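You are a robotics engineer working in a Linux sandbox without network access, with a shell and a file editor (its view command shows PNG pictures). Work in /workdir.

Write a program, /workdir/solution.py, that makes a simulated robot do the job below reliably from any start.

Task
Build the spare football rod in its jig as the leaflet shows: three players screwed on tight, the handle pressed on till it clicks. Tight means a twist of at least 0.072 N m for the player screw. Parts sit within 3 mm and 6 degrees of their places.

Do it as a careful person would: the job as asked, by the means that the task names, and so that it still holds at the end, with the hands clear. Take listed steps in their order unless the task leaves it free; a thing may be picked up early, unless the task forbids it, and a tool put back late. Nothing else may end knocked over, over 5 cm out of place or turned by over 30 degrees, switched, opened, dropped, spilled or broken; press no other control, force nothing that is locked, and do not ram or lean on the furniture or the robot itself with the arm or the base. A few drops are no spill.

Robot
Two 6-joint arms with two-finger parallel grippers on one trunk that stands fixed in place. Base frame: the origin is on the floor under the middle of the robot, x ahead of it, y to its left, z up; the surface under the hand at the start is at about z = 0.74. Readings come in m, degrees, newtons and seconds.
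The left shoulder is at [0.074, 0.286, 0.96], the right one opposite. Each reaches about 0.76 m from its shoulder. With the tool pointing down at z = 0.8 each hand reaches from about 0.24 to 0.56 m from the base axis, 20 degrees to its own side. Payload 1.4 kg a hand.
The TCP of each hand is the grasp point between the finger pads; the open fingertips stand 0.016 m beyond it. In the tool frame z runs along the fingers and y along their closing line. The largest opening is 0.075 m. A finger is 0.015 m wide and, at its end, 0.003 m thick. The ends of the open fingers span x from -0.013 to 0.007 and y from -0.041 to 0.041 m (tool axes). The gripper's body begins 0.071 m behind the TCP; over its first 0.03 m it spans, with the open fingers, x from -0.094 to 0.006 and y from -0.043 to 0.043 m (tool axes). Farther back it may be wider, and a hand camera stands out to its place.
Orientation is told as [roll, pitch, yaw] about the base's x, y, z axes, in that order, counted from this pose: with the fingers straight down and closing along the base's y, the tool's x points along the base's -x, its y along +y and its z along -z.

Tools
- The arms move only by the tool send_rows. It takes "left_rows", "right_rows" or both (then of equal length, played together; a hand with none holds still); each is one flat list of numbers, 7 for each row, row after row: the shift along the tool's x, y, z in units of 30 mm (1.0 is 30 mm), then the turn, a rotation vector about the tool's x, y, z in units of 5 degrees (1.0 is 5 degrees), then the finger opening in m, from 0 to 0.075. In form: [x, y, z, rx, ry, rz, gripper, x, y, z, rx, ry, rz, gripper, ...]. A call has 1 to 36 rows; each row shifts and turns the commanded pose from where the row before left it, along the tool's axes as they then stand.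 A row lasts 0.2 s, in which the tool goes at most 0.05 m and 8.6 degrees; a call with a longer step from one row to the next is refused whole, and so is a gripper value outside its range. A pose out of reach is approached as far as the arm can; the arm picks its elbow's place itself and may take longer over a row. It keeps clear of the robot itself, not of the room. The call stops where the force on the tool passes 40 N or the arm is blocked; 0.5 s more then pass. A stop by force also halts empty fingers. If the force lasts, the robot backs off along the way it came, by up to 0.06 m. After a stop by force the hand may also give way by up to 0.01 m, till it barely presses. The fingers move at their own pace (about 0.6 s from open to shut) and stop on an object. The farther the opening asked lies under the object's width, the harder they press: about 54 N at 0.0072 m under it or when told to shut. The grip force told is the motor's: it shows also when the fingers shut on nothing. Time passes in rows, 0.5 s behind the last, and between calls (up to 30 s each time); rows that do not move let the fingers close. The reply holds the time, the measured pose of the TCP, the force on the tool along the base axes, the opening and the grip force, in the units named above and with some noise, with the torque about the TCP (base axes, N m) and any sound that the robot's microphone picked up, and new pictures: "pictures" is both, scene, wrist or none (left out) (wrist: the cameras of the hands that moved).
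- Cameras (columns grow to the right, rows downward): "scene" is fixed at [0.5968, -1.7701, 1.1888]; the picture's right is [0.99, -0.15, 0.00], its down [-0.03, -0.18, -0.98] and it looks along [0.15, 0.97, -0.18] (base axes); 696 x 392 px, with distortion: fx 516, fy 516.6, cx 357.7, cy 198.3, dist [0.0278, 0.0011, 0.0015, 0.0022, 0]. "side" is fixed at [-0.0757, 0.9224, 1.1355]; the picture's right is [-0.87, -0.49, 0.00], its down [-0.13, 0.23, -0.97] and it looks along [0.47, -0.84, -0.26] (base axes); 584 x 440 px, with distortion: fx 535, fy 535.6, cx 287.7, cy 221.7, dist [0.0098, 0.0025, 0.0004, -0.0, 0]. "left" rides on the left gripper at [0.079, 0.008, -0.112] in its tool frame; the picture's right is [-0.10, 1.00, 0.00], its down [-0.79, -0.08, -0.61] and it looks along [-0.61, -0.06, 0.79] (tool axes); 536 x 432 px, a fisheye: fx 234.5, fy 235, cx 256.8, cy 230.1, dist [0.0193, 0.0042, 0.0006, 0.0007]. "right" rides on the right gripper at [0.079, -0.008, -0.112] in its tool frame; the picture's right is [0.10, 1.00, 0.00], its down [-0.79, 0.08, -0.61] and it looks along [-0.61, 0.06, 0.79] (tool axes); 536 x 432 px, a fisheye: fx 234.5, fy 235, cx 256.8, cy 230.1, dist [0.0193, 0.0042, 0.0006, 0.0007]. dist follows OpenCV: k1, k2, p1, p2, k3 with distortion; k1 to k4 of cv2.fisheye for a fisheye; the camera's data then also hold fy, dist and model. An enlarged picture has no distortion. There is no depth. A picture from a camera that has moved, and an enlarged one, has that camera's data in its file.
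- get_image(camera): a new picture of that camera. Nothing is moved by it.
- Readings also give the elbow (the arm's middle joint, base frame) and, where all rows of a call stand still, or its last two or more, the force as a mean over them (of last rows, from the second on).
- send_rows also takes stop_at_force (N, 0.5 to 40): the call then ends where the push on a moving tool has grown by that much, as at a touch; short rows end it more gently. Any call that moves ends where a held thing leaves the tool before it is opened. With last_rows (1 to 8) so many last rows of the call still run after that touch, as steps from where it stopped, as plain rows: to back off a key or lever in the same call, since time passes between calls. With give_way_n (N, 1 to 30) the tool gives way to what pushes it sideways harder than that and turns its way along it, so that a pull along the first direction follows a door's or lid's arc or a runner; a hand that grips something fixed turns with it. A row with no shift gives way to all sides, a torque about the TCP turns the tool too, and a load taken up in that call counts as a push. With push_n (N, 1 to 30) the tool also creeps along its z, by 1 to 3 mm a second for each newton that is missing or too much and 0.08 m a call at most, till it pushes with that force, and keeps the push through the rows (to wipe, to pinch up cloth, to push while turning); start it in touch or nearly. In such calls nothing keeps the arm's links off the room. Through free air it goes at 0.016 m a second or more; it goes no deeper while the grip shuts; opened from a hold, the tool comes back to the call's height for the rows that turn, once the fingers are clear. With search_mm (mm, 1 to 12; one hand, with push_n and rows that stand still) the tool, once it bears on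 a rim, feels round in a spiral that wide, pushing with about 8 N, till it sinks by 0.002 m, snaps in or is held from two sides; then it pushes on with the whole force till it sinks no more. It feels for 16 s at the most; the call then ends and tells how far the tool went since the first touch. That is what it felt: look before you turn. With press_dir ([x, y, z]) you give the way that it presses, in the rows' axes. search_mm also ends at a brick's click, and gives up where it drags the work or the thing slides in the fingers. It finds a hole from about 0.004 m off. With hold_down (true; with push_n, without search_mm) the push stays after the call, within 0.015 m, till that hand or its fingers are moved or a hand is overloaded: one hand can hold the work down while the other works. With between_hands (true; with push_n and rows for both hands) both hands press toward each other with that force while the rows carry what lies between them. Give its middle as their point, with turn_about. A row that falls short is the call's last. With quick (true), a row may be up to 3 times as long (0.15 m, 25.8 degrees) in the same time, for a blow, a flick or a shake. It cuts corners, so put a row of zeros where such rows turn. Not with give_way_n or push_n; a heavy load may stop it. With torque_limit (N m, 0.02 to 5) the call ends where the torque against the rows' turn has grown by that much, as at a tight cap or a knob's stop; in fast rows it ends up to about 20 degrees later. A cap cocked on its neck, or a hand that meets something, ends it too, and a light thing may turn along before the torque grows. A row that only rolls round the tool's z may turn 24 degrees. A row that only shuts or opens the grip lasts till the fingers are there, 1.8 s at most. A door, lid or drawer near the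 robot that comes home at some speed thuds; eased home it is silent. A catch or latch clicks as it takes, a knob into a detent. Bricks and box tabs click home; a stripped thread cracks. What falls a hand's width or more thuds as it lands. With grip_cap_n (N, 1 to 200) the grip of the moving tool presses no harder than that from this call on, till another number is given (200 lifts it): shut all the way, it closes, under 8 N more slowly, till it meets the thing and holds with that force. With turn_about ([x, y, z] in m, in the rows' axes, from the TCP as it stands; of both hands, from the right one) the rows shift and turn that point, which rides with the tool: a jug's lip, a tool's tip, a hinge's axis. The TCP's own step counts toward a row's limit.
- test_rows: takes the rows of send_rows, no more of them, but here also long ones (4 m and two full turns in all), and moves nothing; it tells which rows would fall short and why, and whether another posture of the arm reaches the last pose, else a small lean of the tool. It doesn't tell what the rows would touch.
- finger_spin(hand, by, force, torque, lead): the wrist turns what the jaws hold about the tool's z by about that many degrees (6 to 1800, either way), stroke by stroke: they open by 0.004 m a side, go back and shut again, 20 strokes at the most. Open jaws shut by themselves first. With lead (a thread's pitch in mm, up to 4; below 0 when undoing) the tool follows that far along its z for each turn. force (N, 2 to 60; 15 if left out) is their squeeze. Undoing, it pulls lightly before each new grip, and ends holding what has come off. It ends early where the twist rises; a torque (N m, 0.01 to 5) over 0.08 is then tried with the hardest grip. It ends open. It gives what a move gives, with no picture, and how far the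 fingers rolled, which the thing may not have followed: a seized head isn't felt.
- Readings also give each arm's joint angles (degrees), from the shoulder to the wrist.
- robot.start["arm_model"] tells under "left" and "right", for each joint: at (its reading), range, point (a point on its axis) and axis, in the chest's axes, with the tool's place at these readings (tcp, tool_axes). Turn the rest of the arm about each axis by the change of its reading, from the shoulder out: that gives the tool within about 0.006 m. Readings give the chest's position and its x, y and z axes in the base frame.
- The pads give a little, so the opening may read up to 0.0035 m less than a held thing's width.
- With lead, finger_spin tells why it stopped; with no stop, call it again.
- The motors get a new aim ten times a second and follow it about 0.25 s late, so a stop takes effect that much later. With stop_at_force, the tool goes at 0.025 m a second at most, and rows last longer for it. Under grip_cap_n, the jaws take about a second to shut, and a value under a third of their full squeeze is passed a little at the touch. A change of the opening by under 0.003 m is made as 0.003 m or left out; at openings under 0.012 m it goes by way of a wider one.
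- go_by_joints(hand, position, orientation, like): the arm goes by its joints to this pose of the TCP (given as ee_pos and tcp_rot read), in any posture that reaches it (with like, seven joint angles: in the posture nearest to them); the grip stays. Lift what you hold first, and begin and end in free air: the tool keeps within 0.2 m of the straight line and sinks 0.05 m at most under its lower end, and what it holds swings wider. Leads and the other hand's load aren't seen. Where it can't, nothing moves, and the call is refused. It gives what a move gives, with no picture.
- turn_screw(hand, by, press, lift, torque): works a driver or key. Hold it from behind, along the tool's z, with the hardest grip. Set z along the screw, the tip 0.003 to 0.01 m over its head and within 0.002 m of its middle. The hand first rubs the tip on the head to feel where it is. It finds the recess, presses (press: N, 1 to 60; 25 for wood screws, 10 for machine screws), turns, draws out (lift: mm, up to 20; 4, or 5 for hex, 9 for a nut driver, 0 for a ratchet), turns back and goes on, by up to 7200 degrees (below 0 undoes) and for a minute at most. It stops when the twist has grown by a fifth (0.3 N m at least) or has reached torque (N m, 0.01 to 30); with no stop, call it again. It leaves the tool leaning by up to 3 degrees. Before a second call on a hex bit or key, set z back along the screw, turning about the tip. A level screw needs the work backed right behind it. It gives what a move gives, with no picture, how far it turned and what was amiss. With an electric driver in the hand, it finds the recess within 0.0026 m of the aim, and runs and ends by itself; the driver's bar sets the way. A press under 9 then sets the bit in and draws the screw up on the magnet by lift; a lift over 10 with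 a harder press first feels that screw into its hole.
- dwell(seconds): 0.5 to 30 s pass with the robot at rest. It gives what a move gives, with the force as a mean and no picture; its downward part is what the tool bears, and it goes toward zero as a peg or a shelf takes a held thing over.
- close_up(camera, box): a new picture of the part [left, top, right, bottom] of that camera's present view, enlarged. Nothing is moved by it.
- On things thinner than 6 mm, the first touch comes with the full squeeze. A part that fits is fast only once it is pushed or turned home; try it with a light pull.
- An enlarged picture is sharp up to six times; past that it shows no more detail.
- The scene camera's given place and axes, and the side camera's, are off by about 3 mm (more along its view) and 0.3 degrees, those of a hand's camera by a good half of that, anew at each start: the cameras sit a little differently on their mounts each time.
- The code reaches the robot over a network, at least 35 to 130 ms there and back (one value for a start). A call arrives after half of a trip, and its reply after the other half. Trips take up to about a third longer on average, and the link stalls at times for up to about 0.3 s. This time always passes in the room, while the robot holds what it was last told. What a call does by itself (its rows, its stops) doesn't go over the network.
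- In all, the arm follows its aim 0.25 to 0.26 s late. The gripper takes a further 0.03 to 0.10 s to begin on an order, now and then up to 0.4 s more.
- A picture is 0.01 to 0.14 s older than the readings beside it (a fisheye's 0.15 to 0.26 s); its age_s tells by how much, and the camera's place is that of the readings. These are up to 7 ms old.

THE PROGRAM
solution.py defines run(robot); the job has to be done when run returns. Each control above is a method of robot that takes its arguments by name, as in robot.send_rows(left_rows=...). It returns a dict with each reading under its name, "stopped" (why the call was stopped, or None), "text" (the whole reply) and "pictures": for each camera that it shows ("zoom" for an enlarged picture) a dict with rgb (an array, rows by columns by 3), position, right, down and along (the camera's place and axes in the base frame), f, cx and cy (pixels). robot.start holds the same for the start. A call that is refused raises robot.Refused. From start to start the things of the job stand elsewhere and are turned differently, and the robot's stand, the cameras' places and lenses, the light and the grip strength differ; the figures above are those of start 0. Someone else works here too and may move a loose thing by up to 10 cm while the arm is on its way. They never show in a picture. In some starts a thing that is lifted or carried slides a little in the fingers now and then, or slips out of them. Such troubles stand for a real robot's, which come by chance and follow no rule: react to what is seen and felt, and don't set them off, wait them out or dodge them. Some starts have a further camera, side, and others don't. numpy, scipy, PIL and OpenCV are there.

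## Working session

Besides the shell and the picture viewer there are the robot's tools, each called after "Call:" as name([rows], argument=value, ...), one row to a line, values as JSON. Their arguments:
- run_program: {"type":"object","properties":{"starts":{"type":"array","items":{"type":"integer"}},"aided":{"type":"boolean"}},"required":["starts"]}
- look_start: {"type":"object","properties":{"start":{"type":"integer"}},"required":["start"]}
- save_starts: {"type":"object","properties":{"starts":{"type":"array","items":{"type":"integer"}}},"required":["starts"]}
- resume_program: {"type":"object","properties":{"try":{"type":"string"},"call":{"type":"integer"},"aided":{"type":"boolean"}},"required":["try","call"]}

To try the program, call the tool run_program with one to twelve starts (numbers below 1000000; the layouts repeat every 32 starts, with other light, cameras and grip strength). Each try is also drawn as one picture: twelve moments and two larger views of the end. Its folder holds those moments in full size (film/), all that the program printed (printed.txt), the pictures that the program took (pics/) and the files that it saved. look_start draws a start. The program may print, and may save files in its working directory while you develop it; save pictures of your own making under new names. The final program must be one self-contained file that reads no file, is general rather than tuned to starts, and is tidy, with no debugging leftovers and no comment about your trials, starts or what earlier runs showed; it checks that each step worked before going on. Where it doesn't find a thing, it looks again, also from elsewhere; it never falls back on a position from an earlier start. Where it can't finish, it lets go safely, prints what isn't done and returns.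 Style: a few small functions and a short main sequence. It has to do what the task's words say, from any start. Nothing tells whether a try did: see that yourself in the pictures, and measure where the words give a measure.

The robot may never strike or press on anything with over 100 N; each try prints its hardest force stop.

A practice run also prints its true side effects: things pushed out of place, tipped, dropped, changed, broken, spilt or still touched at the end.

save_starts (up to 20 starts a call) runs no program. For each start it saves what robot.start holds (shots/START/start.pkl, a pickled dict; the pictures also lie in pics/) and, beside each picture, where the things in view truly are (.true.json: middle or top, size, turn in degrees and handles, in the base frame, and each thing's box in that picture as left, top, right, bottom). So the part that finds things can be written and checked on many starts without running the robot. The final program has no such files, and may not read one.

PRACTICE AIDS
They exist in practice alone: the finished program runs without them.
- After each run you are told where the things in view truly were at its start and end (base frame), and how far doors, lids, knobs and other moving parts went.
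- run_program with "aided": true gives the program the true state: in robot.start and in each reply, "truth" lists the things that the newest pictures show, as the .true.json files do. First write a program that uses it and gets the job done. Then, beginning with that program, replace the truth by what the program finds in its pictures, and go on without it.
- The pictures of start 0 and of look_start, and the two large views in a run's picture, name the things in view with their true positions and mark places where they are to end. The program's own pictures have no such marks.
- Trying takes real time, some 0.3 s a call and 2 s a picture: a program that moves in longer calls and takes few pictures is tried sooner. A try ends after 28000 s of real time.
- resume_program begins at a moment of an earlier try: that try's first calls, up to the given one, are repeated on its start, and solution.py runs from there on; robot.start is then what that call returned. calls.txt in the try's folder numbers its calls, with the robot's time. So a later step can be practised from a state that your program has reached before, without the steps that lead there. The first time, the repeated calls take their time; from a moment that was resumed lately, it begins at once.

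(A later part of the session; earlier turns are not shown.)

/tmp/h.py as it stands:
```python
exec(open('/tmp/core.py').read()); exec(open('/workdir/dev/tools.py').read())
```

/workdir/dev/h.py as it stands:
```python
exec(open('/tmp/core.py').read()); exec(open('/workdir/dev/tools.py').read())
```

```bash
cd /workdir; cat src/e_bench.py src/f_find.py
```

```text
# ---------------------------------------------------------------- the bench and the ways over it

ABOVE, LEFT, RIGHT, NEARSIDE = (0, -15), (-70, 20), (70, 20), (0, 25)


class Thing:
    def __init__(self, shape, T):
        self.shape, self.T = shape, T

    def __iter__(self):
        return iter((self.shape, self.T))

    def boxes(self):
        return [apply(self.T, list(itertools.product(*solid.T))) for solid in self.shape.solids]

    def skin(self):
        return np.vstack([grid(*solid, 0.012) for solid in self.shape.solids])


class Relief:
    """How high things stand over each mm of the table, with three widths of margin."""
    CORNER, SIZE = np.array([-0.45, -0.85]), np.array([900, 1700])

    def __init__(self, things):
        top = np.full(self.SIZE, TABLE - 1.5 * MM, np.float32)
        for box in sorted((box for thing in things for box in thing.boxes()), key=lambda box: box[:, 2].max()):
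            cv2.fillConvexPoly(top, cv2.convexHull(self.cell(box)[:, ::-1].astype(np.int32)), box[:, 2].max())
        self.tight, self.easy, self.wide = (cv2.dilate(top, np.ones((n, n), np.uint8)) for n in (2, 7, 25))
        self.wide += 6 * MM

    def cell(self, points):
        return np.clip((points[..., :2] - self.CORNER) / MM + 0.5, 0, self.SIZE - 1).astype(int)

    def room(self, heights, points):
        """How far each set of points stays above the things."""
        cell = self.cell(points)
        return (points[..., 2] - heights[cell[..., 0], cell[..., 1]]).min(-1)

    def admits(self, arm, q, opening, heights, load=None):
        """Whether the arm is in reach and clear at each of these readings; the fingers and their load keep over `heights`."""
        fine = arm.reaches(q)
        tool, chain = arm.at(q[fine]), frames(q[fine] + arm.error[OFFSET])
        forearm = np.linspace(chain[2][..., :3, 3], chain[3][..., :3, 3], 8, axis=-2) + arm.error[BASE] - 0.05 * Z
        opening = np.broadcast_to(opening, fine.shape)[fine, None, None]
        parts = [(heights, apply(tool, finger(side, opening, BLADE))) for side in (1, -1)] + [(self.wide, apply(tool, WRIST)), (self.wide, forearm)]
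        fine[fine] = np.all([self.room(*part) > 0 for part in parts + ([] if load is None else [(heights, apply(tool, load))])], 0)
        return fine


class Bench:
    """The two arms and all that is known to be on the table."""

    def __init__(self, robot):
        self.arms = [Arm(robot, 'left'), Arm(robot, 'right')]
        self.things = [Thing(JIG, np.eye(4))]
        self.unseen = self.add(UNSEEN, shift(z=TABLE))

    def add(self, shape, T):
        self.things.append(Thing(shape, T))
        return self.things[-1]

    def all(self, shape):
        return [thing for thing in self.things if thing.shape is shape]

    def but(self, *skip):
        return [thing for thing in self.things if thing not in skip]

    def travel(self, arm, goal, held=None):
        """Takes the arm to these readings, over as low a way as is clear; the other arm makes room."""
        for other in self.arms:
            if other is not arm and not other.parked:
                self.park(other)
        self.route(arm, goal, held)
        arm.parked = False

    def park(self, arm):
        self.route(arm, np.array([55 * arm.side, 0, 105, 75, 0, 0.0]))
        arm.parked = True

    def route(self, arm, goal, held=None):
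        relief, rng = Relief(self.but(held)), np.random.default_rng(0)
        load = None if held is None else apply(inv(arm.tool) @ held.T, held.skin())
        for size in (0, 2, 4, 7, 11, 16, 24, 34):
            ends = np.array([arm.q, goal]) + size * (np.array([0, -1, 0, 0.5, 0, 0]) + 0.45 * rng.normal(size=(24, 2, 6)))
            ends[0] = np.array([arm.q, goal]) + size * np.array([0, -1, 0, 0.5, 0, 0])
            for corners in ends[:1 if size == 0 else None]:
                corners = [arm.q, *corners, goal]
                way = np.vstack([np.linspace(a, b, int(np.abs((b - a) / STRIDE).max()) + 2)[1:] for a, b in zip(corners, corners[1:])])
                middle = np.minimum(*(apart(forward(way), forward(q))[0] for q in (arm.q, goal))) > 0.02
                if (relief.admits(arm, way[middle], arm.width, relief.wide, load).all()
                        and relief.admits(arm, way[:-1][~middle[:-1]][1:], arm.width, relief.tight, load).all()):
                    return arm.follow(np.vstack([way[1:-1:2], goal]))
        raise Trouble('no clear way was found')

    def look_at(self, point, distance, radius, side=ABOVE, arms=None):
        """An enlarged view round a point, from as near as an arm gets to that `side`: the hand's yaw and tilt."""
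        relief, best = Relief(self.things), []
        for arm in arms or self.arms:
            bearing = np.degrees(np.arctan2(*(point - arm.error[BASE])[1::-1]))
            yaw, tilt = (a.ravel() for a in np.meshgrid(np.arange(-90, 91, 15.0), np.arange(-20, 51, 5.0)))
            hands = hand_at(np.zeros(3), bearing + yaw, tilt)
            sight = apply(hands, CAMERA + np.linspace(0, distance, 60)[:, None] * unit((-0.27, 0, 1)))
            hands, sight = pose(p=point - sight[:, -1]) @ hands, sight + point - sight[:, -1:]
            q = arm.joints(hands)
            cost = np.abs(tilt - side[1]) + 0.15 * np.abs(yaw - side[0]) + 8 * arm.parked
            hidden = relief.room(relief.wide - 6 * MM, np.where(sight[..., 2:] > point[2] + 0.018, sight, sight[:, :1]))
            cost += np.clip(-hidden / MM * 3, 0, 30) + 1000 * ~relief.admits(arm, q, arm.width, relief.wide)
            best.append((cost.min(), q[cost.argmin()], arm))
        cost, q, arm = min(best, key=lambda b: b[0])
        if cost > 1000:
            raise Trouble('no arm can look there')
        self.travel(arm, q)
        return arm, arm.look(round_about(point, radius))


# ---------------------------------------------------------------- finding things

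def find_jig(arm, view):
    """Matches a plan of the board, light wood with dark nests, for each likely error of the camera's axes."""
    step, eye = 3 * MM, view.eye
    corner = np.array([-0.105, -0.25])
    x, y = np.meshgrid(np.arange(corner[0], 0.065, step), np.arange(corner[1], 0.305, step), indexing='ij')
    board = np.full(x.shape, 0.4, np.float32)
    for (low, high), shade in [(JIG.solids[-2], 1)] + [(solid, 0) for solid in JIG.dark]:
        board[(x > low[0] - MM) & (x < high[0] + MM) & (y > low[1] - MM) & (y < high[1] + MM)] = shade
    board -= cv2.GaussianBlur(board, (0, 0), 8)
    best = []
    for angles in itertools.product((-5, -2.5, 0, 2.5, 5), (-5, -2.5, 0, 2.5, 5), (-8, -4, 0, 4, 8)):
        view.eye = pose(Rotation.from_euler('xyz', angles, degrees=True).as_matrix() @ eye[:3, :3], eye[:3, 3])
        points, colour, seen = view.plan(corner - (0.15, 0.25), (0.2, 0.55), BOARD + 4 * MM, step)
        wood = np.log(np.maximum(colour[..., 0] - 0.5 * colour[..., 2], 0) + 20)
        wood = (wood - cv2.GaussianBlur(wood * seen, (0, 0), 8) / (cv2.GaussianBlur(seen * np.float32(1), (0, 0), 8) + 1e-3)) * seen
        match = cv2.matchTemplate(wood.astype(np.float32), board, cv2.TM_CCOEFF_NORMED)
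        off = np.linalg.norm(points[:match.shape[0], :match.shape[1], :2] - corner, axis=-1)
        match[off > 0.07 + 3 * arm.unsure[0, 0] ** 0.5] = -1
        place = points[np.unravel_index(match.argmax(), match.shape)][:2] - corner
        best.append((match.max(), eye @ inv(view.eye) @ shift(*place)))
    view.eye = eye
    return any(arm.fix(view, guess=guess, unsure=doubt(4, 1.5)) for _, guess in sorted(best, key=lambda b: -b[0])[:3])


def ramp(value, low, high):
    return np.clip((value - low) / (high - low), 0, 1)


def marks(view):
    """How blue, wooden, orange, red, rough and light each pixel is."""
    size = max(1.0, view.lens['f'] * -view.eye[2, 2] / (view.eye[2, 3] - TABLE) / 1900)
    log = np.log(cv2.GaussianBlur(view.rgb, (0, 0), 0.8 * size ** 0.5) + 12)
    warm, green, light = log[..., 0] - log[..., 2], log[..., 1] - (log[..., 0] + log[..., 2]) / 2, log.mean(-1)
    grey = (np.abs(warm) < 0.2) & (np.abs(green) < 0.1) & (light > np.median(light) - 0.4)
    warm, green, light = (value - np.median(value[grey]) for value in (warm, green, light))
    rough = cv2.GaussianBlur(np.abs(light - cv2.GaussianBlur(light, (0, 0), 2 * size ** 0.5)), (0, 0), 1.5 * size)
    rough = ramp(rough - 2 * np.median(rough), 0.01 / size, 0.055 / size)
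    red, wooden = ramp(-green, 0.15, 0.3), ramp(np.abs(cv2.GaussianBlur(warm, (0, 0), 3 * size)) / size ** 0.4, 0.13, 0.2)
    return dict(blue=ramp(-warm, 0.3, 0.55), wood=ramp(warm, 0.07, 0.16) * (1 - red), orange=ramp(warm, 0.45, 0.65) * (1 - red),
                red=red, rough=rough, steel=rough * (1 - cv2.dilate(wooden, np.ones((9, 9)))), light=ramp(light, -0.6, 0.2))


def lying(height, pitch=0):
    return shift(z=TABLE + height * MM) @ turn(Y, pitch)


# For each kind: how it lies on the table, the heights at which it is sought, and the patches
# (mark, from x, to x, half width, weight) of its look from above; later patches are painted over earlier ones.
HALF_LOOK = [('blue', -85, 30, 24, -0.7), ('blue', -22, 17, 15, 1), ('blue', -61, -37, 8, 1)]
LOOKS = {
    BACK: (lying(14), (11,), HALF_LOOK),
    FRONT: (lying(0), (11,), HALF_LOOK),
    HANDLE: (lying(15.5), (16,), [('orange', -62, 62, 27, -0.7), ('orange', -50, 50, 15, 1)]),
    SCREWDRIVER: (lying(15), (18,), [('red', -60, 65, 24, -0.3), ('red', -48, -26, 15, 1), ('red', 34, 54, 10, 1)]),
    SCREW_BLOCK: (lying(20), (20,), [('wood', -30, 30, 60, -0.7), ('wood', -20, 20, 50, 1)]),
    TOOL_BLOCK: (lying(70), (0, 70), [('wood', -62, 62, 45, -0.7), ('wood', -52, 52, 35, 1)]),
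    RESTING_ROD: (lying(22), (22,), [('rough', -345, 285, 14, -0.5), ('rough', -330, 270, 8, 1), ('red', -285, -275, 8, 20)]),
    LEAFLET: (lying(0), (2,), [('rough', -14, 0, 180, -0.5), ('rough', -2, 3, 180, 1)]),
    SCREW: (lying(4.8, 4.35), (3.5,), [('steel', -6, 37, 10, -0.4), ('rough', -14, -4, 5, -1), ('rough', 35, 45, 5, -1), ('steel', 0, 31, 3.5, 1), ('steel', -0.5, 5, 5.5, 1)]),
}


def plan_of(views, mark, low, high, heights, step, hidden):
    """The mean of a mark over the views, as seen from above; what the `hidden` things cover is left out."""
    x, y = np.meshgrid(np.arange(low[0], high[0], step), np.arange(low[1], high[1], step), indexing='ij')
    total, weight = np.zeros(x.shape), np.full(x.shape, 0.01)
    for view in views:
        view.marks = getattr(view, 'marks', None) or marks(view)
        bare = view.without(hidden)
        pixels = [view.project(np.stack([x, y, np.full(x.shape, TABLE + z * MM)], -1)) for z in heights]
        seen = np.all([bare.sees(p) for p in pixels], 0) / ((x - view.eye[0, 3]) ** 2 + (y - view.eye[1, 3]) ** 2 + 0.01) ** 2
        total += seen * np.min([sample(view.marks[mark], p) for p in pixels], 0)
        weight += seen
    return (total / weight).astype(np.float32), weight > 1


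def spot(views, shape, low, high, hidden=(), headings=range(0, 360, 8), step=1.5 * MM, count=1):
    """The likeliest places of a thing that lies on the table between two corners, with their scores (1 is a full match)."""
    origin, heights, patches = LOOKS[shape]
    corners = np.array([(x, y, 0) for _, a, b, w, _ in patches for x in (a, b) for y in (w, -w)]) * MM
    reach = np.ceil(np.abs(apply(turn(Z, list(headings)), corners)).max((0, 1))[:2] / step).astype(int)
    plans = {mark: plan_of(views, mark, low - reach * step, high + reach * step, heights, step, hidden)[0] for mark, *_ in patches}
    cells = np.stack(np.meshgrid(*(np.arange(-n, n + 1) * step / MM for n in reach), indexing='ij'), -1)
    best = way = -1.0
    for angle in headings:
        x, y = np.moveaxis(cells @ turn(Z, angle)[:2, :2], -1, 0)
        paint = {mark: np.zeros(x.shape, np.float32) for mark in plans}
        for mark, a, b, w, weight in patches:
            paint[mark] += (weight - paint[mark]) * np.clip(0.5 + np.minimum(np.minimum(x - a, b - x), w - np.abs(y)) * MM / step, 0, 1)
        score = sum(cv2.matchTemplate(plans[mark], paint[mark], cv2.TM_CCORR) for mark in plans) / sum(p[p > 0].sum() for p in paint.values())
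        way, best = np.where(score > best, angle, way), np.maximum(score, best)
    found = []
    for _ in range(count):
        cell = np.unravel_index(best.argmax(), best.shape)
        found.append((best[cell], shift(*(low + np.array(cell) * step)) @ turn(Z, way[cell]) @ origin))
        footprint = (apply(found[-1][1], corners)[:, 1::-1] - low[::-1]) / step
        cv2.fillConvexPoly(best, cv2.convexHull(footprint.astype(np.int32)), -1)
    return found


def calibrate(bench):
    """Finds the jig, and lets each arm learn its errors from several views of it."""
    left, right = bench.arms
    if not find_jig(left, left.look()):
        raise Trouble('the jig was not found')
    right.error[BASE] = left.error[BASE] + np.subtract(SHOULDERS['right'], SHOULDERS['left'])
    right.unsure[BASE, BASE] = left.unsure[BASE, BASE] + np.eye(3) * 0.006 ** 2
    find_jig(right, right.look())
    for arm in bench.arms:
        arm.find_fingers()
        for y, side in ((0.19, ABOVE), (0.05, RIGHT), (0.15, LEFT), (0.1, ABOVE)):
            _, view = bench.look_at(np.array([-0.02, arm.side * y, BOARD]), 0.22, 0.12, side, [arm])
            arm.fix(view)
        arm.find_fingers()


def refine(bench, view, thing, unsure):
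    """Fits a thing's outline near where it is thought to be; says whether it is there."""
    T, share, _ = fit(view, thing.shape, thing.T, unsure, bench.but(thing, bench.unseen))
    note('refine', view, thing, T, share)
    if share > 0.5:
        thing.T = T
    return share > 0.5


def find_bore(bench, view, handle):
    """Tells the handle's ends apart, if one of them shows: the bore is dark. Says whether that could be done."""
    for way in (0, 180):
        T = handle.T @ turn(Z, way)
        face = apply(T, 50 * MM * X + np.array([3, 10.3])[:, None, None] * MM * turn(X, np.arange(0, 360, 30.0))[:, :3, 1])
        pixels, bare = view.project(face), view.without(bench.but(handle, bench.unseen))
        if unit(view.eye[:3, 3] - face[0, 0]) @ T[:3, 0] > 0.25 and view.sees(pixels).all() and bare.sees(pixels).mean() > 0.6:
            middle, rim = np.median(sample(view.rgb, pixels)[..., 0], axis=1)
            note('bore', way, middle, rim)
            handle.T = T if middle < 0.7 * rim else T @ turn(Z, 180)
            return True
    return False


def find_near(bench, view, thing, radius):
    """Seeks a thing on the table within the radius of where it was; says whether it is there."""
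    middle, small = thing.T[:2, 3], thing.shape is SCREW
    low, high = np.maximum(middle - radius, NEAR - 0.01), np.minimum(middle + radius, FAR)
    (score, T), = spot([view], thing.shape, low, high, bench.but(thing, bench.unseen), range(0, 360, 4 if small else 8), (0.5 if small else 1.5) * MM)
    note('near', view, thing, T, score)
    if score < 0.55:
        return False
    thing.T = T
    if thing.shape is HANDLE:
        return refine(bench, view, thing, doubt((3, 3, 1.5), (10, 1, 5))) and find_bore(bench, view, thing)
    return small or refine(bench, view, thing, doubt((3, 3, 1.5), (1, 1, 5)))


def is_front(views, T):
    """Whether the half at T is a front: its head and its stripe are light, while a back's head is brown."""
    light = []
    for x in (26, -16):
        middle = apply(T, x * MM * X)[:2]
        light.append(plan_of(views, 'light', middle - 2 * MM, middle + 3 * MM, (12,), MM, ())[0].mean())
    return sum(light) > 0.9


def survey(bench):
    """Looks the table over and takes stock of all that is on it."""
    tiles = ((-.16, -.55), (.02, -.58), (.06, -.45), (-.16, -.35), (-.02, -.33), (.15, -.35), (.15, -.15), (-.16, -.15),
             (-.16, .05), (.15, .05), (.15, .25), (-.16, .25), (-.16, .42), (.06, .42))
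    views = []
    for x, y in tiles:
        arm, view = bench.look_at(np.array([x, y, TABLE]), 0.3, 0.125)
        arm.fix(view)
        views.append(view)
    bench.things.remove(bench.unseen)
    for score, T in spot(views, BACK, NEAR, FAR, bench.things, count=6):
        if score > 0.45:
            bench.add(*((FRONT, T @ shift(z=-14 * MM)) if is_front(views, T) else (BACK, T)))
    for shape in (HANDLE, SCREWDRIVER, TOOL_BLOCK, SCREW_BLOCK):
        (score, T), = spot(views, shape, NEAR, FAR, bench.things)
        if score > 0.5:
            bench.add(shape, T)
    (score, T), = spot(views, RESTING_ROD, np.array([0.05, -0.15]), np.array([0.25, 0.25]), bench.things, np.arange(75, 105, 0.5))
    bench.add(RESTING_ROD, T)
    (score, T), = spot(views, LEAFLET, np.array([T[0, 3] + 0.03, 0]), np.array([0.3, 0.06]), bench.things, range(-16, 17))
    bench.add(LEAFLET, T)
    return spot(views, SCREW, NEAR, FAR, bench.things, step=MM, count=7)
```

```bash
cd /workdir; cat src/g_carry.py src/h_build.py
```

```text
# ---------------------------------------------------------------- taking things and putting them down

HOVER = 30 * MM


class Grips:
    """Ways to hold a thing: the tool's `poses` in the thing's frame, the `widths` between the pads, the `openings`
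    on the way in and what each `costs`. Only the `fine` ones serve to build with; the rest, to lay a thing handier."""

    def __init__(self, shape, *families):
        low, high = np.swapaxes(shape.solids, 0, 1) + [[[-MM]], [[MM]]]
        rows = [row for row in itertools.chain(*families)
                for points in [apply(row[0], np.vstack([finger(side, row[2], BLADE) for side in (1, -1)]))[:, None]]
                if not ((points > low) & (points < high)).all(-1).any()]
        self.poses, self.widths, self.openings, self.costs, self.fine = map(np.array, zip(*rows))


def flat_grips(x, low, width, yaws, skews, tilts, leans, fine):
    """Grips across a thing at x that keep the fingertips over the height `low`."""
    for yaw, skew, tilt, lean, gap in itertools.product(yaws, skews, tilts, leans, (16, 8)):
        sine, cosine = np.abs(np.sin(np.radians([skew, tilt, lean]))), np.cos(np.radians(skew))
        opening = (width + gap + 16 * sine[0]) / cosine + 12 * sine[2]
        tip = np.array([x, 0, low + 6 * sine[1] + opening / 2 * sine[2]]) * MM
        cost = abs(tilt - tilts[0]) / 10 + abs(lean) / 3 + abs(skew) / 5 + (gap < 10) * 2 + (not fine) * 2
        yield hand_at(tip, yaw + skew, tilt, lean), width * MM, min(opening, 75) * MM, cost, fine


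def half_grips(shape, low, *more):
    tilts, skews = (5, -20, -10, 0, 10, 15, 20, 25, 30, 35, 40, 45), (0, 15, -15, 30, -30)
    return Grips(shape, flat_grips(-17, low + 5, 30, (0, 180), (0,), tilts, (0,), True),
                 flat_grips(-16, low + 2, 30, (0, 180), skews, tilts, (0, 10, -10), False),
                 flat_grips(-50, low + 1.5, 15.7, (0, 180), skews, tilts, (0, 10, -10), False),
                 *(flat_grips(*family, (90, -90), (0,), tilts, (0,), False) for family in more))


def rod_grips():
    for tilt, lean, depth in itertools.product((0, -10, 10, 20), range(-50, 51, 5), (8, 6.5, 5)):
        yield hand_at(-36 * MM * X, 180, tilt, lean) @ shift(z=depth * MM), 16 * MM, 24 * MM, abs(lean) / 15 + abs(tilt) / 10 - depth / 2 + 4, True


def handle_grips():
    tilts = (0, -10, 10, 20, 30)
    return Grips(HANDLE, *(flat_grips(x, -9, 31, (180,), (0,), (20, 15, 25, 10), (0,), True) for x in (18, 8)),
                 *(flat_grips(x, -9, 31, (0, 180), (0, 15, -15), tilts, (0,), False) for x in (0, -25, 25)))


def screw_grips():
    """To build with, a screw is held by its head with the hand leaning far back, so that it can be stood upright."""
    flat = inv(lying(4.8, 4.35)) @ shift(z=TABLE)
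    for tilt, gap in itertools.product((-35, -32, -38, -28), (12, 7)):
        T = flat @ hand_at(3.5 * MM * X, 180, tilt) @ shift(x=6 * MM)
        yield T, 9 * MM, (9 + gap) * MM, abs(tilt + 35) / 3 + (gap < 10) * 2, True
    tilts = (0, -20, -10, 10, 20, 25, 30, 35, 40)
    for family in ((2, 0, 9, (0, 180), (0, 15, -15, 30, -30), tilts, (0, 10, -10)), (15.5, 0, 31, (90, -90), (0,), tilts, (0,))):
        for T, *rest in flat_grips(*family, False):
            corner = np.sign(T[2, 0]) * 5 * MM * (abs(T[2, 0]) > 0.25)
            yield (flat @ pose(p=corner * unit(T[:3, 0] * (1, 1, 0))) @ T, *rest)


GRIPS = {BACK: half_grips(BACK, -14, (22, -6, 28)), FRONT: half_grips(FRONT, 0, (-2.5, 11, 39)),
         RESTING_ROD: Grips(RESTING_ROD, rod_grips()), SCREW: Grips(SCREW, screw_grips()), HANDLE: handle_grips()}


def strain(arm, relief, tools, openings):
    """What it costs an arm to come down to each of these poses; infinite where it cannot."""
    q, above = arm.joints(tools), arm.joints(pose(p=HOVER * upward(tools)) @ tools)
    openings = np.broadcast_to(openings, tools.shape[:-2])
    cost = np.maximum(12 - np.minimum(spare(q), spare(above)), 0) / 2
    fine = (cost < 4.5) & arm.reaches(above)
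    fine[fine] = relief.admits(arm, q[fine], openings[fine], relief.tight)
    cost[fine] += 5 * ~relief.admits(arm, q[fine], openings[fine], relief.easy)
    return np.where(fine, cost, np.inf)


def free_places(bench, thing, relief):
    """Places on the table, at any heading, where the thing would lie well clear of all else."""
    x, y, yaw = np.meshgrid(np.arange(NEAR[0] + 0.03, 0.1, 0.025), np.arange(NEAR[1] + 0.1, FAR[1] - 0.08, 0.03), np.arange(0, 360, 30.0))
    places = (shift(x, y) @ turn(Z, yaw) @ LOOKS[thing.shape][0]).reshape(-1, 4, 4)
    points = apply(places, thing.skin()[::5]) * (1, 1, 0) + (TABLE + 7 * MM) * Z
    clear = np.all([relief.room(relief.wide, points + step) > 0 for step in round_about(0, 0.008)], 0)
    return places[clear & (points[..., 0].min(-1) > NEAR[0] + 0.012)]


def plan(bench, thing, goals, later=()):
    """Chooses the arm, the grip and the place for a thing's next move: one of its goals, or else a place on the
    table from which it can be taken to one. `later` are things that will be in the way by then."""
    grips, now, then = GRIPS[thing.shape], Relief(bench.but(thing)), Relief(bench.but(thing) + list(later))
    arms, fine = bench.arms, np.flatnonzero(grips.fine)
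    take = np.array([strain(arm, now, thing.T @ grips.poses, grips.openings) + grips.costs for arm in arms])
    give = np.full(take.shape + (len(goals),), np.inf)
    for k, arm in enumerate(arms):
        give[k, fine] = strain(arm, then, goals @ grips.poses[fine, None], grips.openings[fine, None])
    direct = take[..., None] + give
    if later:
        direct += np.array([strain(arm, then, thing.T @ grips.poses, grips.openings) for arm in arms])[..., None]
    k, n, goal = np.unravel_index(direct.argmin(), direct.shape)
    best = direct.min(), arms[k], n, goals[goal], True
    if best[0] > 12 and thing.shape is not RESTING_ROD:
        places = free_places(bench, thing, then)
        way = 10 * (apart(places, thing.T)[0] + apart(places, goals[0])[0])
        places, way = places[np.argsort(way)[:900]], np.sort(way)[:900]
        legs = []
        for costs in (take, give.min(-1) + grips.costs):
            pairs = [(k, n) for k in (0, 1) for n in np.argsort(costs[k])[:8] if np.isfinite(costs[k, n])]
            legs.append((pairs, np.array([strain(arms[k], then, places @ grips.poses[n], grips.openings[n]) + costs[k, n] for k, n in pairs])))
        (pairs, first), (_, second) = legs
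        if len(first) and len(second):
            total = first + second.min(0) + way + 4
            pair, place = np.unravel_index(total.argmin(), total.shape)
            if total.min() < best[0]:
                best = total.min(), arms[pairs[pair][0]], pairs[pair][1], places[place], False
    if np.isinf(best[0]):
        raise Trouble('no grip was found for it')
    return best[1:]


def seek(bench, thing):
    """Looks where a thing lies now: at its old place, and round it from other sides."""
    for radius, side in ((0.02, ABOVE), (0.11, ABOVE), (0.11, RIGHT), (0.11, LEFT), (0.11, NEARSIDE)):
        middle = apply(thing.T, thing.skin().mean(0))
        arm, view = bench.look_at(middle, 0.2 + radius, (0.05 if thing.shape is SCREW else 0.1) + radius / 2, side)
        arm.fix(view, bench.but(bench.things[0]))
        if find_near(bench, view, thing, radius):
            return
    raise Trouble('it is not where it was')


def around(thing):
    return np.vstack(thing.boxes())


def check_hold(bench, arm, thing, hold, also=np.zeros((0, 3))):
    """Sees how the thing sits in the hand, and where the jig is if it shows; gives the thing's pose in the tool's frame."""
    thing.T = arm.tool @ hold
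    view, slide = arm.look(np.vstack([around(thing), also])), carried(shift(z=-0.01) @ hold)
    if not any(refine(bench, view, thing, slide @ doubt((size, 0.5, size), (1, 2 * size, 1)) @ slide.T) for size in (1.5, 6)):
        raise Trouble('it is not in the hand')
    hold = inv(arm.tool) @ thing.T
    arm.fix(view, bench.but(bench.things[0]))
    thing.T = arm.tool @ hold
    return hold


def take(bench, arm, thing, n):
    """Shuts the hand on a thing that lies there, with its nth grip; gives the thing's pose in the tool's frame."""
    grips = GRIPS[thing.shape]
    grip, width, up = grips.poses[n], grips.widths[n], upward(thing.T @ grips.poses[n])
    bench.travel(arm, arm.joints(pose(p=HOVER * up) @ thing.T @ grip))
    arm.grip(grips.openings[n])
    small = thing.shape is SCREW
    for lift in (16 * MM, 0):
        view = arm.look(around(thing), 20)
        if not (not small and refine(bench, view, thing, doubt((3, 3, 1.5), (1, 1, 3))) or find_near(bench, view, thing, 0.015)):
            raise Trouble('it is not where it was')
        arm.land(pose(p=lift * up) @ thing.T @ grip, (3 if lift else 1.3) * MM, small and not lift)
    note('grip', arm, thing, grip)
    if small:
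        thing.T = shift(z=apply(arm.tool, TIP * Z)[2] - apply(thing.T @ grip, TIP * Z)[2]) @ thing.T
    off = untwist(inv(thing.T @ grip) @ arm.tool) * (1, 0, 1, 0, 1, 0)
    arm.grip(0)
    if not width - 5 * MM < arm.width < width + (2 if grips.fine[n] else 12) * MM:
        let_go(arm, grips.openings[n])
        raise Trouble('the fingers did not shut on it')
    return inv(grip @ twist(off))


def lift(bench, arm, thing, hold):
    """Lifts a thing off the table, drawing it out first if something stands over it."""
    relief, skin = Relief(bench.but(thing)), apply(arm.tool @ hold, thing.skin())
    steps = np.vstack([np.zeros(3)] + [size * turn(Z, np.arange(0, 360, 45))[:, :3, 0] for size in (0.005, 0.01, 0.02)])
    aside = steps[np.argmax(relief.room(relief.easy, skin + steps[:, None] + 8 * MM * Z) > 0)]
    if aside.any():
        arm.glide(pose(p=aside + MM * Z) @ arm.tool, step=0.003)
    arm.glide(shift(z=HOVER) @ arm.tool)
    thing.T = arm.tool @ hold


def let_go(arm, opening):
    arm.grip(opening)
    arm.glide(pose(p=HOVER * upward(arm.tool)) @ arm.tool, step=0.006)


def lay(bench, arm, thing, hold, place, opening):
    """Lays the held thing on the table."""
    bench.travel(arm, arm.joints(shift(z=HOVER) @ place @ inv(hold)), thing)
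    arm.glide(shift(z=-1.5 * MM) @ place @ inv(hold), step=0.004)
    thing.T = place
    let_go(arm, opening)


def fetch(bench, thing, goals):
    """Brings a thing into a hand that can take it to one of its goals; gives that arm, the hold, the goal and the opening."""
    for _ in range(5):
        seek(bench, thing)
        arm, n, place, direct = plan(bench, thing, goals)
        grips = GRIPS[thing.shape]
        note('plan', arm, thing, n, place, direct)
        hold = take(bench, arm, thing, n)
        lift(bench, arm, thing, hold)
        if direct:
            return arm, hold, place, grips.openings[n]
        lay(bench, arm, thing, hold, place, grips.openings[n])
    raise Trouble('it could not be taken')


# ---------------------------------------------------------------- building

def astray(arm, half, goal):
    """How far a half's corners lie from their places; what the camera tells along its line of sight counts for less."""
    corners = np.array([(-70, 0, 0), (10, 15, 0), (10, -15, 0)]) * MM
    off, ray = apply(half.T, corners) - apply(goal, corners), unit(apply(goal, corners) - apply(arm.tool, CAMERA))
    return np.linalg.norm(off - 0.65 * ray * (off * ray).sum(1, keepdims=True), axis=1).max()


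def seat(bench, arm, half, hold, goal):
    """Sets a held half down on its place again and again, each time with a better aim, till it sinks in."""
    near, miss = round_about(goal[:3, 3] - (0.02, 0, 0.014), 0.06), np.zeros(6)
    bench.travel(arm, arm.joints(shift(z=HOVER) @ goal @ inv(hold)), half)
    hold = check_hold(bench, arm, half, hold, near)
    for n in range(16):
        aim = goal @ twist(-miss * FLAT) @ shift(z=(10 if n == 0 else -4) * MM)
        miss += max(0.6 / (1 + n / 2), 0.3) * (arm.peck(aim, hold, 23 * MM * Z) - miss)
        note('peck', n, mm(inv(goal) @ arm.tool @ hold), 'miss', (miss * 1000)[:3].round(1))
        hold = check_hold(bench, arm, half, hold, near)
        note('seen', mm(inv(goal) @ half.T), 'astray %.1f' % (astray(arm, half, goal) * 1000))
        if astray(arm, half, goal) < 1.6 * MM:
            return
    raise Trouble('it did not go in')


def place_half(bench, half, goal):
    arm, hold, _, opening = fetch(bench, half, goal[None])
    seat(bench, arm, half, hold, goal)
    let_go(arm, opening)
    hold = check_hold(bench, arm, half, inv(arm.tool) @ goal, round_about(goal[:3, 3] - (0.02, 0, 0.014), 0.06))
    note('END', mm(inv(goal) @ half.T), 'astray %.1f' % (astray(arm, half, goal) * 1000))
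    half.T = goal


def lay_rod(bench, rod):
    """Lays the rod in the grooves, a little short of the stop, and slides it home."""
    goal = shift(y=-4 * MM) @ turn(Z, 90)
    arm, view = bench.look_at(apply(rod.T, -0.23 * X), 0.22, 0.1)
    arm.fix(view, bench.but(bench.things[0]))
    if not refine(bench, view, rod, doubt((5, 7, 1), (0.2, 0.2, 1))):
        raise Trouble('the rod is not in its rest')
    arm, n, *_ = plan(bench, rod, goal[None])
    hold = take(bench, arm, rod, n)
    rod.shape, middle = ROD, apply(hold, -30 * MM * X)
    bench.add(ROD_REST, rod.T)
    arm.send([arm.aim] * 3, load=np.array([4.2 * Z, middle]))
    for place in (shift(z=0.06) @ rod.T, shift(z=0.038) @ goal):
        arm.glide(place @ inv(hold), step=0.008)
    miss = np.zeros(6)
    for n, height in enumerate((16, 12, 12, -1)):
        hold = check_hold(bench, arm, rod, hold)
        note('seen', mm(inv(goal) @ rod.T))
        miss += 0.8 / (1 + n / 2) * (arm.peck(goal @ twist(-miss) @ shift(z=height * MM), hold, 20 * MM * Z) - miss)
        note('peck', n, mm(inv(goal) @ arm.tool @ hold), 'miss', (miss * 1000)[:3].round(1))
    for force, y in (((0, 0, -2), 0), ((0, 4, -1), 3), ((0, 10, -1), 6), ((0, 2, -1), 4.5)):
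        arm.send([arm.joints(shift(y=y * MM) @ goal @ inv(hold))] * 5, load=np.array([force, middle]))
        note('push', force, mm(inv(goal) @ arm.tool @ hold), arm.reply[arm.hand + '_force'], arm.aim - arm.q)
        hold = check_hold(bench, arm, rod, hold)
        note('seen', mm(inv(goal) @ rod.T))
    arm.send([arm.aim] * 3, 24 * MM, load=np.zeros((2, 3)))
    let_go(arm, 24 * MM)
    rod.T = turn(Z, 90)


def enter(bench, arm, screw, hold, front, goal):
    """Sets a held screw's tip down by its hole again and again, each time with a better aim, till it sinks in."""
    mouth, miss = pose(p=apply(goal, 31 * MM * X)), np.zeros(6)
    tip = hold @ inv(goal) @ mouth
    bench.travel(arm, arm.joints(shift(z=0.015) @ goal @ inv(hold)), screw)
    for n in range(24):
        view = arm.look(np.vstack([around(front), apply(arm.tool @ hold, np.zeros((1, 3)))]))
        screw.T = arm.tool @ hold
        refine(bench, view, screw, doubt((1.5, 0.7, 0.5), (0.1, 1, 2)))
        hold = inv(arm.tool) @ screw.T
        arm.fix(view, bench.but(bench.things[0]))
        screw.T = arm.tool @ hold
        seen = Thing(FRONT, front.T)
        T, share, _ = fit(view, FRONT, front.T, doubt(1, 0.5), [screw])
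        note('refine', view, front, T, share)
        point, eye = apply(front.T @ inv(T) @ screw.T, 31 * MM * X), apply(front.T @ inv(T), view.eye[:3, 3])
        touch = point + (point - eye) * (mouth[2, 3] - point[2]) / (point - eye)[2]
        note('tip', ((point - mouth[:3, 3]) / MM).round(1), ((touch - mouth[:3, 3]) / MM).round(1), 'hold', place_text(hold))
        tip[:3, 3] = apply(inv(arm.tool), touch if n > 1 else point)
        gone = arm.peck(mouth @ twist(-miss * FLAT) @ shift(z=(3 if n == 0 else -6) * MM), tip, 16 * MM * Z)
        miss += max(0.6 / (1 + n / 2), 0.3) * (gone - miss)
        off = apply(inv(mouth) @ arm.tool @ tip, np.zeros(3))
        note('peck', n, (off / MM).round(1), 'miss', (miss * 1000)[:3].round(1))
        if off[2] < -3 * MM:
            return hold, tip
    raise Trouble('it did not go in')


def on_head(place, yaw, tilt):
    """The tool's pose with the lower corners of its fingertips at the middle of a screw's head."""
    return hand_at(place, yaw, tilt) @ shift(x=-np.minimum(tilt / 6, 3.5) * MM)


def plan_stroke(bench, place):
    """The arm, the tilt and the headings, clockwise, of the longest stroke that can be made round an upright screw."""
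    relief, yaws, best = Relief(bench.things), np.arange(150, -151, -5.0), []
    for arm, tilt in itertools.product(bench.arms, range(10, 41, 5)):
        q = np.array([arm.joints(on_head(place + z * Z, yaws, tilt)) for z in (3 * MM, 25 * MM)])
        fine = (relief.admits(arm, q, 20 * MM, relief.tight - 0.01) & (spare(q) > 9)).all(0)
        ends = np.flatnonzero(np.diff(np.r_[0, fine, 0])).reshape(-1, 2)
        best += [(min(b - a, 31) - tilt / 3, arm, tilt, yaws[a + max(b - a - 31, 0) // 2:b][:31]) for a, b in ends]
    if not best:
        raise Trouble('no hand can turn it')
    return max(best, key=lambda b: b[0])[1:]


def head_height(bench, arm, screw, front):
    """Looks at an upright screw and the jig; gives how far the head stands over the player."""
    view = arm.look(np.vstack([around(front), apply(front.T, 0.03 * Z)]))
    arm.fix(view, bench.but(bench.things[0]))
    T, share, _ = fit(view, FRONT, front.T, doubt(1, 0.5), [screw])
    note('refine', view, front, T, share)
    guess = T @ inv(front.T) @ screw.T
    seen, share, _ = fit(view, SCREW, guess, doubt((2, 0.15, 0.15), (0.1, 0.5, 0.5)), [Thing(FRONT, T), Thing(BACK, T), Thing(ROD, turn(Z, 90))])
    note('refine', view, screw, seen, share)
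    screw.T = screw.T @ shift(x=(inv(guess) @ seen)[0, 3])
    return screw.T[2, 3] - 18 * MM
```

```bash
cd /workdir; for f in hooks e12 e17 e18 e20 e21 e22; do echo "#### $f"; cat dev/$f.py; done; cat build.sh mkstate.py show.py
```

```text
#### hooks


# ---- dev hooks
import pickle, warnings; warnings.simplefilter("ignore")
np.set_printoptions(precision=2, suppress=True, linewidth=200)
LOG, MOVES, TRUTH = [], [], {}
def mm(T):
    d = untwist(T); return np.r_[d[:3] * 1000, np.degrees(d[3:])].round(1)
def keep(tag, view, arm, **more):
    LOG.append(dict(tag=tag, lens=view.lens, eye=view.eye, free=np.packbits(view.free), aside=view.aside, mount=arm.mount(arm.error), tool=arm.tool, width=arm.width, hand=arm.hand, q=arm.q,
                    error=arm.error.copy(), unsure=arm.unsure.copy(), truth=view.truth if hasattr(view, 'truth') else None, **more))
def dump():
    pickle.dump(LOG, open('log.pkl', 'wb')); pickle.dump(MOVES, open('moves.pkl', 'wb'))
_send = Arm.send
def send_logged(self, aims, *a, **k):
    q0, aim0 = self.q, self.aim
    try:
        return _send(self, aims, *a, **k)
    finally:
        MOVES.append(dict(hand=self.hand, q0=q0, aim0=aim0, aims=np.atleast_2d(aims), q=self.q, aim=self.aim, force=self.reply[self.hand + '_force'], torque=self.reply[self.hand + '_torque'], told=self.told, width=self.width, clock=self.reply['clock']))
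Arm.send = send_logged
class Spy:
    def __init__(self, robot):
        self._r, self.start, self.Refused, self.truth, self.n = robot, robot.start, robot.Refused, robot.start.get('truth'), 0
    def __getattr__(self, name):
        def call(**k):
            r = getattr(self._r, name)(**k); self.n += 1
            if r.get('truth'): self.truth = r['truth']
            return r
        return call
_look = Arm.look
def look_logged(self, *a, **k):
    view = _look(self, *a, **k); view.truth = getattr(self.robot, 'truth', None); return view
Arm.look = look_logged
NAMES = {JIG: 'jig', BACK: 'back', FRONT: 'front', HANDLE: 'handle', ROD: 'rod', RESTING_ROD: 'rrod', SCREW: 'screw', SCREW_BLOCK: 'sblock', TOOL_BLOCK: 'tblock', SCREWDRIVER: 'driver', ROD_REST: 'rest', LEAFLET: 'leaflet', UNSEEN: 'unseen', ROD_END: 'end'}
NOTES, VIEWS, CTX = open('notes.txt', 'w'), [], {}
def say(*a):
    print('[%d]' % CTX['robot'].n, *a, file=NOTES, flush=True)
def place_text(T):
    return '(%.1f %.1f %.1f | %.1f %.1f %.1f)' % (*(T[:3, 3] * 1000), *Rotation.from_matrix(T[:3, :3]).as_euler('xyz', degrees=True))
def note(tag, *a):
    if tag in ('fix', 'refine', 'near'):
        view, thing, T, share = a
        if not hasattr(view, 'number'):
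            view.number = len(LOG); LOG.append(dict(tag=tag, lens=view.lens, eye=view.eye, free=np.packbits(view.free), items=[], truth=getattr(view, 'truth', None), n=CTX['robot'].n, **getattr(view, 'more', {})))
        LOG[view.number]['items'].append((tag, NAMES.get(thing.shape, 'jig'), view.eye, thing.T, T, share))
        say('v%d' % view.number, tag, NAMES.get(thing.shape), '%.2f' % share, place_text(T), 'moved', mm(inv(thing.T) @ T))
    elif tag == 'plan':
        arm, thing, n, place, direct = a; g = GRIPS[thing.shape]
        say('PLAN', arm.hand, NAMES[thing.shape], place_text(thing.T), 'grip', place_text(g.poses[n] @ inv(pose(DOWN))), round(g.openings[n], 4), 'to', place_text(place), direct)
    elif tag == 'grip':
        arm, thing, grip = a
        say('grip off', mm(inv(thing.T @ grip) @ arm.tool), 'q', arm.q.round(0))
    else:
        say(tag, *a)
def look_logged(self, *a, **k):
    view = _look(self, *a, **k); view.truth = getattr(self.robot, 'truth', None); view.more = dict(tool=self.tool, hand=self.hand, width=self.width, q=self.q); return view
Arm.look = look_logged
def save_state(bench, name='state.pkl'):
    for a in bench.arms: a.lens0 = {k: v for k, v in a.lens.items() if k != 'rgb'}
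    pickle.dump(dict(things=[(NAMES[t.shape], t.T) for t in bench.things], arms=[{k: v for k, v in a.__dict__.items() if k not in ('robot', 'reply')} for a in bench.arms], n=CTX['robot'].n), open(name, 'wb'))
def resumed(robot):
    s = pickle.loads(STATE); shapes = {v: k for k, v in NAMES.items()}
    robot = CTX['robot'] = Spy(robot); robot.n = s['n']
    bench = Bench.__new__(Bench); bench.unseen = None; bench.arms = []
    bench.things = [Thing(shapes[n], T) for n, T in s['things']]
    for d in s['arms']:
        a = Arm.__new__(Arm); a.__dict__.update(d); a.robot = robot; a.__dict__.setdefault('aim', inverse(a.command)); a.__dict__.setdefault('load', np.zeros((2, 3))); a.lens = dict(a.lens0, rgb=np.zeros((432, 536, 3))); bench.arms.append(a)
    return bench
#### e12

def orbit(bench, y, tag):
    for aside, dist in ((0, .17), (50, .17), (-50, .17), (90, .19), (-90, .19), (20, .3)):
        try:
            arm, v = bench.look_at(np.array([-.02, y, -.01]), dist, .075, aside)
            arm.fix(v, bench.but(bench.things[0])); say('ORBIT', tag, y, len(LOG) - 1)
        except Trouble as e: say(e)

def run(robot):
    robot = CTX['robot'] = Spy(robot)
    bench = Bench(robot)
    try:
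        calibrate(bench)
        for s, T in survey(bench)[:3]: bench.add(SCREW, T)
        for t in bench.things: say(NAMES[t.shape], place_text(t.T))
        orbit(bench, 0, 'empty')
        for thing, y in zip(sorted(bench.all(BACK), key=lambda t: -t.T[1, 3]), NESTS):
            arm, hold, goal, opening = fetch(bench, thing, shift(y=y)[None])
            seat(bench, arm, thing, hold, goal, 5 * MM)
            let_go(arm, thing, opening)
            v = arm.look(around(thing)); refine(bench, v, thing, doubt(2, 2)); h = inv(arm.tool) @ thing.T; arm.fix(v, [thing]); thing.T = arm.tool @ h
            say('END', mm(inv(goal) @ thing.T)); print('END', mm(inv(goal) @ thing.T))
            thing.T = goal
        for y in NESTS: orbit(bench, y, 'full')
        save_state(bench)
    finally:
        dump()
#### e17

def run(robot):
    bench = resumed(robot); robot = CTX['robot']
    try:
        for t in bench.all(SCREW): t.T = shift(*t.T[:2, 3]) @ turn(Z, heading(t.T)) @ lying(4.8, 4.35)
        screw = min(bench.all(SCREW), key=lambda t: t.T[1, 3]); front = min(bench.all(FRONT), key=lambda t: t.T[1, 3])
        goals = front.T @ shift(z=.033) @ turn(Z, np.arange(120, 241, 15.)) @ turn(Y, 90)
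        arm, hold, goal, opening = fetch(bench, screw, goals)
        say('width', arm.width, place_text(hold))
        hold, tip = enter(bench, arm, screw, hold, front, shift(z=.012) @ goal)
        view = arm.look(around(front)); note('refine', view, front, front.T, 1)
        mouth = front.T @ shift(z=.014)
        arm.glide(shift(z=-.006) @ arm.tool, step=.002)
        say('deep', mm(inv(mouth) @ arm.tool @ tip))
        view = arm.look(around(front)); note('refine', view, front, front.T, 1)
        arm.grip(.02)
        view = arm.look(around(front)); note('refine', view, front, front.T, 1)
        let_go(arm, .02)
        view = arm.look(around(front)); note('refine', view, front, front.T, 1)
        save_state(bench)
    finally:
        dump()
#### e18

def run(robot):
    bench = resumed(robot); robot = CTX['robot']
    try:
        front = min(bench.all(FRONT), key=lambda t: t.T[1, 3]); screw = min(bench.all(SCREW), key=lambda t: abs(t.T[0, 3]))
        screw.T = front.T @ shift(z=.023) @ turn(Y, 90)
        place = apply(front.T, .014 * Z)
        arm, tilt, yaws = plan_stroke(bench, place)
        say(arm.hand, tilt, yaws[0], yaws[-1], arm.joints(on_head(place, yaws[::5], tilt)).round())
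        bench.travel(arm, arm.joints(on_head(place + .025 * Z, yaws[0], tilt)))
        arm.grip(.02)
        forces = [15] * 20 + [25, 25, 35, 35, 54, 54]
        for n, force in enumerate(forces):
            gap = head_height(bench, arm, screw, front)
            grip = place + max(gap - .001, .001) * Z
            arm.land(on_head(grip, yaws[0], tilt), 1.2 * MM)
            off = mm(inv(on_head(grip, yaws[0], tilt)) @ arm.tool)
            arm.send([arm.aim] * 6, 0, grip_cap_n=force)
            w0 = arm.width; t0 = arm.reply[arm.hand + '_torque']
            arm.follow(arm.joints(on_head(grip, yaws[1:], tilt)))
            r = arm.reply
            say('STROKE', n, force, 'gap %.2f' % (gap * 1000), off[:3], 'w', w0, arm.width, r[arm.hand + '_grip_force'], 'F', r[arm.hand + '_force'], 'T', t0, r[arm.hand + '_torque'], 'lag', arm.aim - arm.q, mm(inv(on_head(grip, yaws[-1], tilt)) @ arm.tool)[:3])
            if n in (0, 19) or 'heard' in r['text'] or 'sound' in r['text']: say(r['text'])
            arm.grip(.02)
            arm.follow(arm.joints(on_head(grip + .012 * Z, yaws[::-2], tilt)))
        save_state(bench)
    finally:
        dump()
#### e20

def sight(bench, arm, handle, hold):
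    handle.T = arm.tool @ hold
    view = arm.look(np.vstack([round_about((0, -.275, 0), .012), apply(handle.T, round_about((.04, 0, 0), .02))]))
    refine(bench, view, handle, doubt((2, .5, 1.5), (1, 2, 1)))
    hold = inv(arm.tool) @ handle.T
    arm.fix(view, [handle], ROD_END)
    handle.T = arm.tool @ hold
    return hold

def run(robot):
    bench = resumed(robot); robot = CTX['robot']
    try:
        handle, = bench.all(HANDLE)
        home = shift(y=-.335) @ turn(Z, 90)
        goals = shift(y=-.049) @ home @ turn(X, np.array([0, 45, -45.]))
        arm, hold, goal, opening = fetch(bench, handle, goals)
        say('width', arm.width, place_text(hold), arm.reply[arm.hand + '_grip_force'])
        bench.travel(arm, arm.joints(shift(z=.02) @ goal @ inv(hold)), handle)
        miss = np.zeros(6)
        for n in range(4):
            hold = sight(bench, arm, handle, hold)
            say('seen', mm(inv(goal) @ handle.T), place_text(hold))
            miss += 0.7 / (1 + n / 2) * (arm.peck(goal @ twist(-miss), hold, 20 * MM * Z) - miss)
            say('peck', mm(inv(goal) @ arm.tool @ hold))
        hold = sight(bench, arm, handle, hold)
        say('seen', mm(inv(goal) @ handle.T), place_text(hold))
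        view = arm.look(apply(goal, [(.05, .02, 0), (.05, -.02, 0)])); note('refine', view, handle, handle.T, 1)
        save_state(bench)
    finally:
        dump()
#### e21

def sight(bench, arm, handle, hold):
    handle.T = arm.tool @ hold
    view = arm.look(np.vstack([round_about((0, -.275, 0), .012), apply(handle.T, round_about((.04, 0, 0), .02))]))
    refine(bench, view, handle, doubt((2, .5, 1.5), (1, 2, 1)))
    hold = inv(arm.tool) @ handle.T
    arm.fix(view, [handle], ROD_END)
    handle.T = arm.tool @ hold
    return hold

def run(robot):
    bench = resumed(robot); robot = CTX['robot']
    try:
        handle, = bench.all(HANDLE); arm = bench.arms[1]
        hold = inv(arm.tool) @ handle.T
        home = shift(y=-.335) @ turn(Z, 90)
        force, at = 0, apply(inv(home) @ arm.tool @ hold, np.zeros(3))[0]
        for n in range(40):
            aim = home @ shift(x=min(at + .004, .002))
            arm.send(np.linspace(arm.aim, arm.joints(aim @ inv(hold)), 5)[1:], load=np.array([(0, force, -1), hold[:3, 3]]))
            now = untwist(inv(home) @ arm.tool @ hold)
            r = arm.reply
            say('PUSH', force, mm(inv(home) @ arm.tool @ hold), r['right_force'], r['right_torque'], arm.width, {k: v for k, v in r.items() if 'sound' in k or 'heard' in k}, [l for l in r['text'].split('\n') if not l.startswith(('left', 'right', 'chest', 'clock'))])
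            if now[0] - at < .0015: force += 2
            at = now[0]
            if n % 4 == 3 or 'click' in r['text']:
                hold = sight(bench, arm, handle, hold); say('seen', mm(inv(home) @ handle.T), place_text(hold))
                at = apply(inv(home) @ arm.tool @ hold, np.zeros(3))[0]
            if 'click' in r['text'] or force > 34: break
        say(list(r.keys()))
        arm.send([arm.joints(home @ shift(x=at) @ inv(hold))] * 10, load=np.zeros((2, 3)))
        hold = sight(bench, arm, handle, hold); say('seen', mm(inv(home) @ handle.T), place_text(hold))
        let_go(arm, .05)
        hold = sight(bench, arm, handle, inv(arm.tool) @ handle.T); say('seen', mm(inv(home) @ handle.T))
        save_state(bench)
    finally:
        dump()
#### e22

def run(robot):
    bench = resumed(robot); robot = CTX['robot']
    try:
        handle, = bench.all(HANDLE); arm = bench.arms[1]
        hold = inv(arm.tool) @ handle.T
        home = shift(y=-.335) @ turn(Z, 90)
        def tell(tag):
            r = arm.reply
            say(tag, mm(inv(home) @ arm.tool @ hold), r['right_force'], 'lag', (inverse(arm.command) - arm.q).round(1), np.round(apart(arm.command, forward(arm.q)), 3), r.get('heard'), r['stopped'])
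        def push(force, rows=4, **k):
            arm.send(np.linspace(arm.aim, arm.joints(home @ shift(x=force * .00055) @ inv(hold)), rows + 1)[1:], load=np.array([(0, force, -1), hold[:3, 3]]), **k); tell('PUSH %g' % force)
        force, at = 0, apply(inv(home) @ arm.tool @ hold, np.zeros(3))[0]
        for n in range(8):
            arm.send(np.linspace(arm.aim, arm.joints(home @ shift(x=min(at + .004, .002)) @ inv(hold)), 5)[1:], load=np.array([(0, 2 * (n > 0), -1), hold[:3, 3]]))
            at = untwist(inv(home) @ arm.tool @ hold)[0]; tell('in')
        if at < -.01: return
        for mode in (2, 3, 0):
            try:
                if mode == 0:
                    for f in (18, 22, 23, 24, 25, 26, 28, 30): push(f, 12)
                if mode == 1:
                    for f in (10, 18, 22, 26, 30): push(f, 1)
                if mode == 2:
                    push(18, 20)
                    for f in (20, 22, 24, 26, 28, 30): push(f, 4, push_n=f, press_dir=(Y @ arm.tool[:3, :3]).tolist())
                if mode == 3:
                    push(18, 20)
                    for f in (22, 26, 30):
                        arm.read(robot.send_rows(right_rows=[0, 0, 0, 0, 0, 0, 0] * 20, push_n=f, press_dir=(Y @ arm.tool[:3, :3]).tolist())); tell('CREEP %g' % f); say([l for l in arm.reply['text'].split('\n') if not l.startswith(('left', 'right', 'chest', 'clock'))])
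                    arm.relax()
            except (Trouble, robot.Refused) as e:
                tell(str(e))
            push(0, 20)
    finally:
        dump()
#!/bin/bash
# build.sh [dev files...]: concatenates the sources (and test hooks) into solution.py
cd /workdir; cat src/*.py "$@" > solution.py; cat src/*.py > /tmp/core.py; python3 -c "import ast;ast.parse(open('solution.py').read())"
import sys,base64,pickle
s=pickle.load(open(sys.argv[1],'rb'))
for a in s['arms']: a.pop('lens',None)
open('/workdir/dev/state.py','w').write('\nimport base64\nSTATE = base64.b64decode(%r)\n'%base64.b64encode(pickle.dumps(s)))
print('call',s['n'])
import sys
exec(open('/workdir/dev/h.py').read())
a=sys.argv; show(a[1],[int(x) for x in a[4:] if x!='bare'],cols=int(a[2]),scale=float(a[3]),bare='bare' in a)
```

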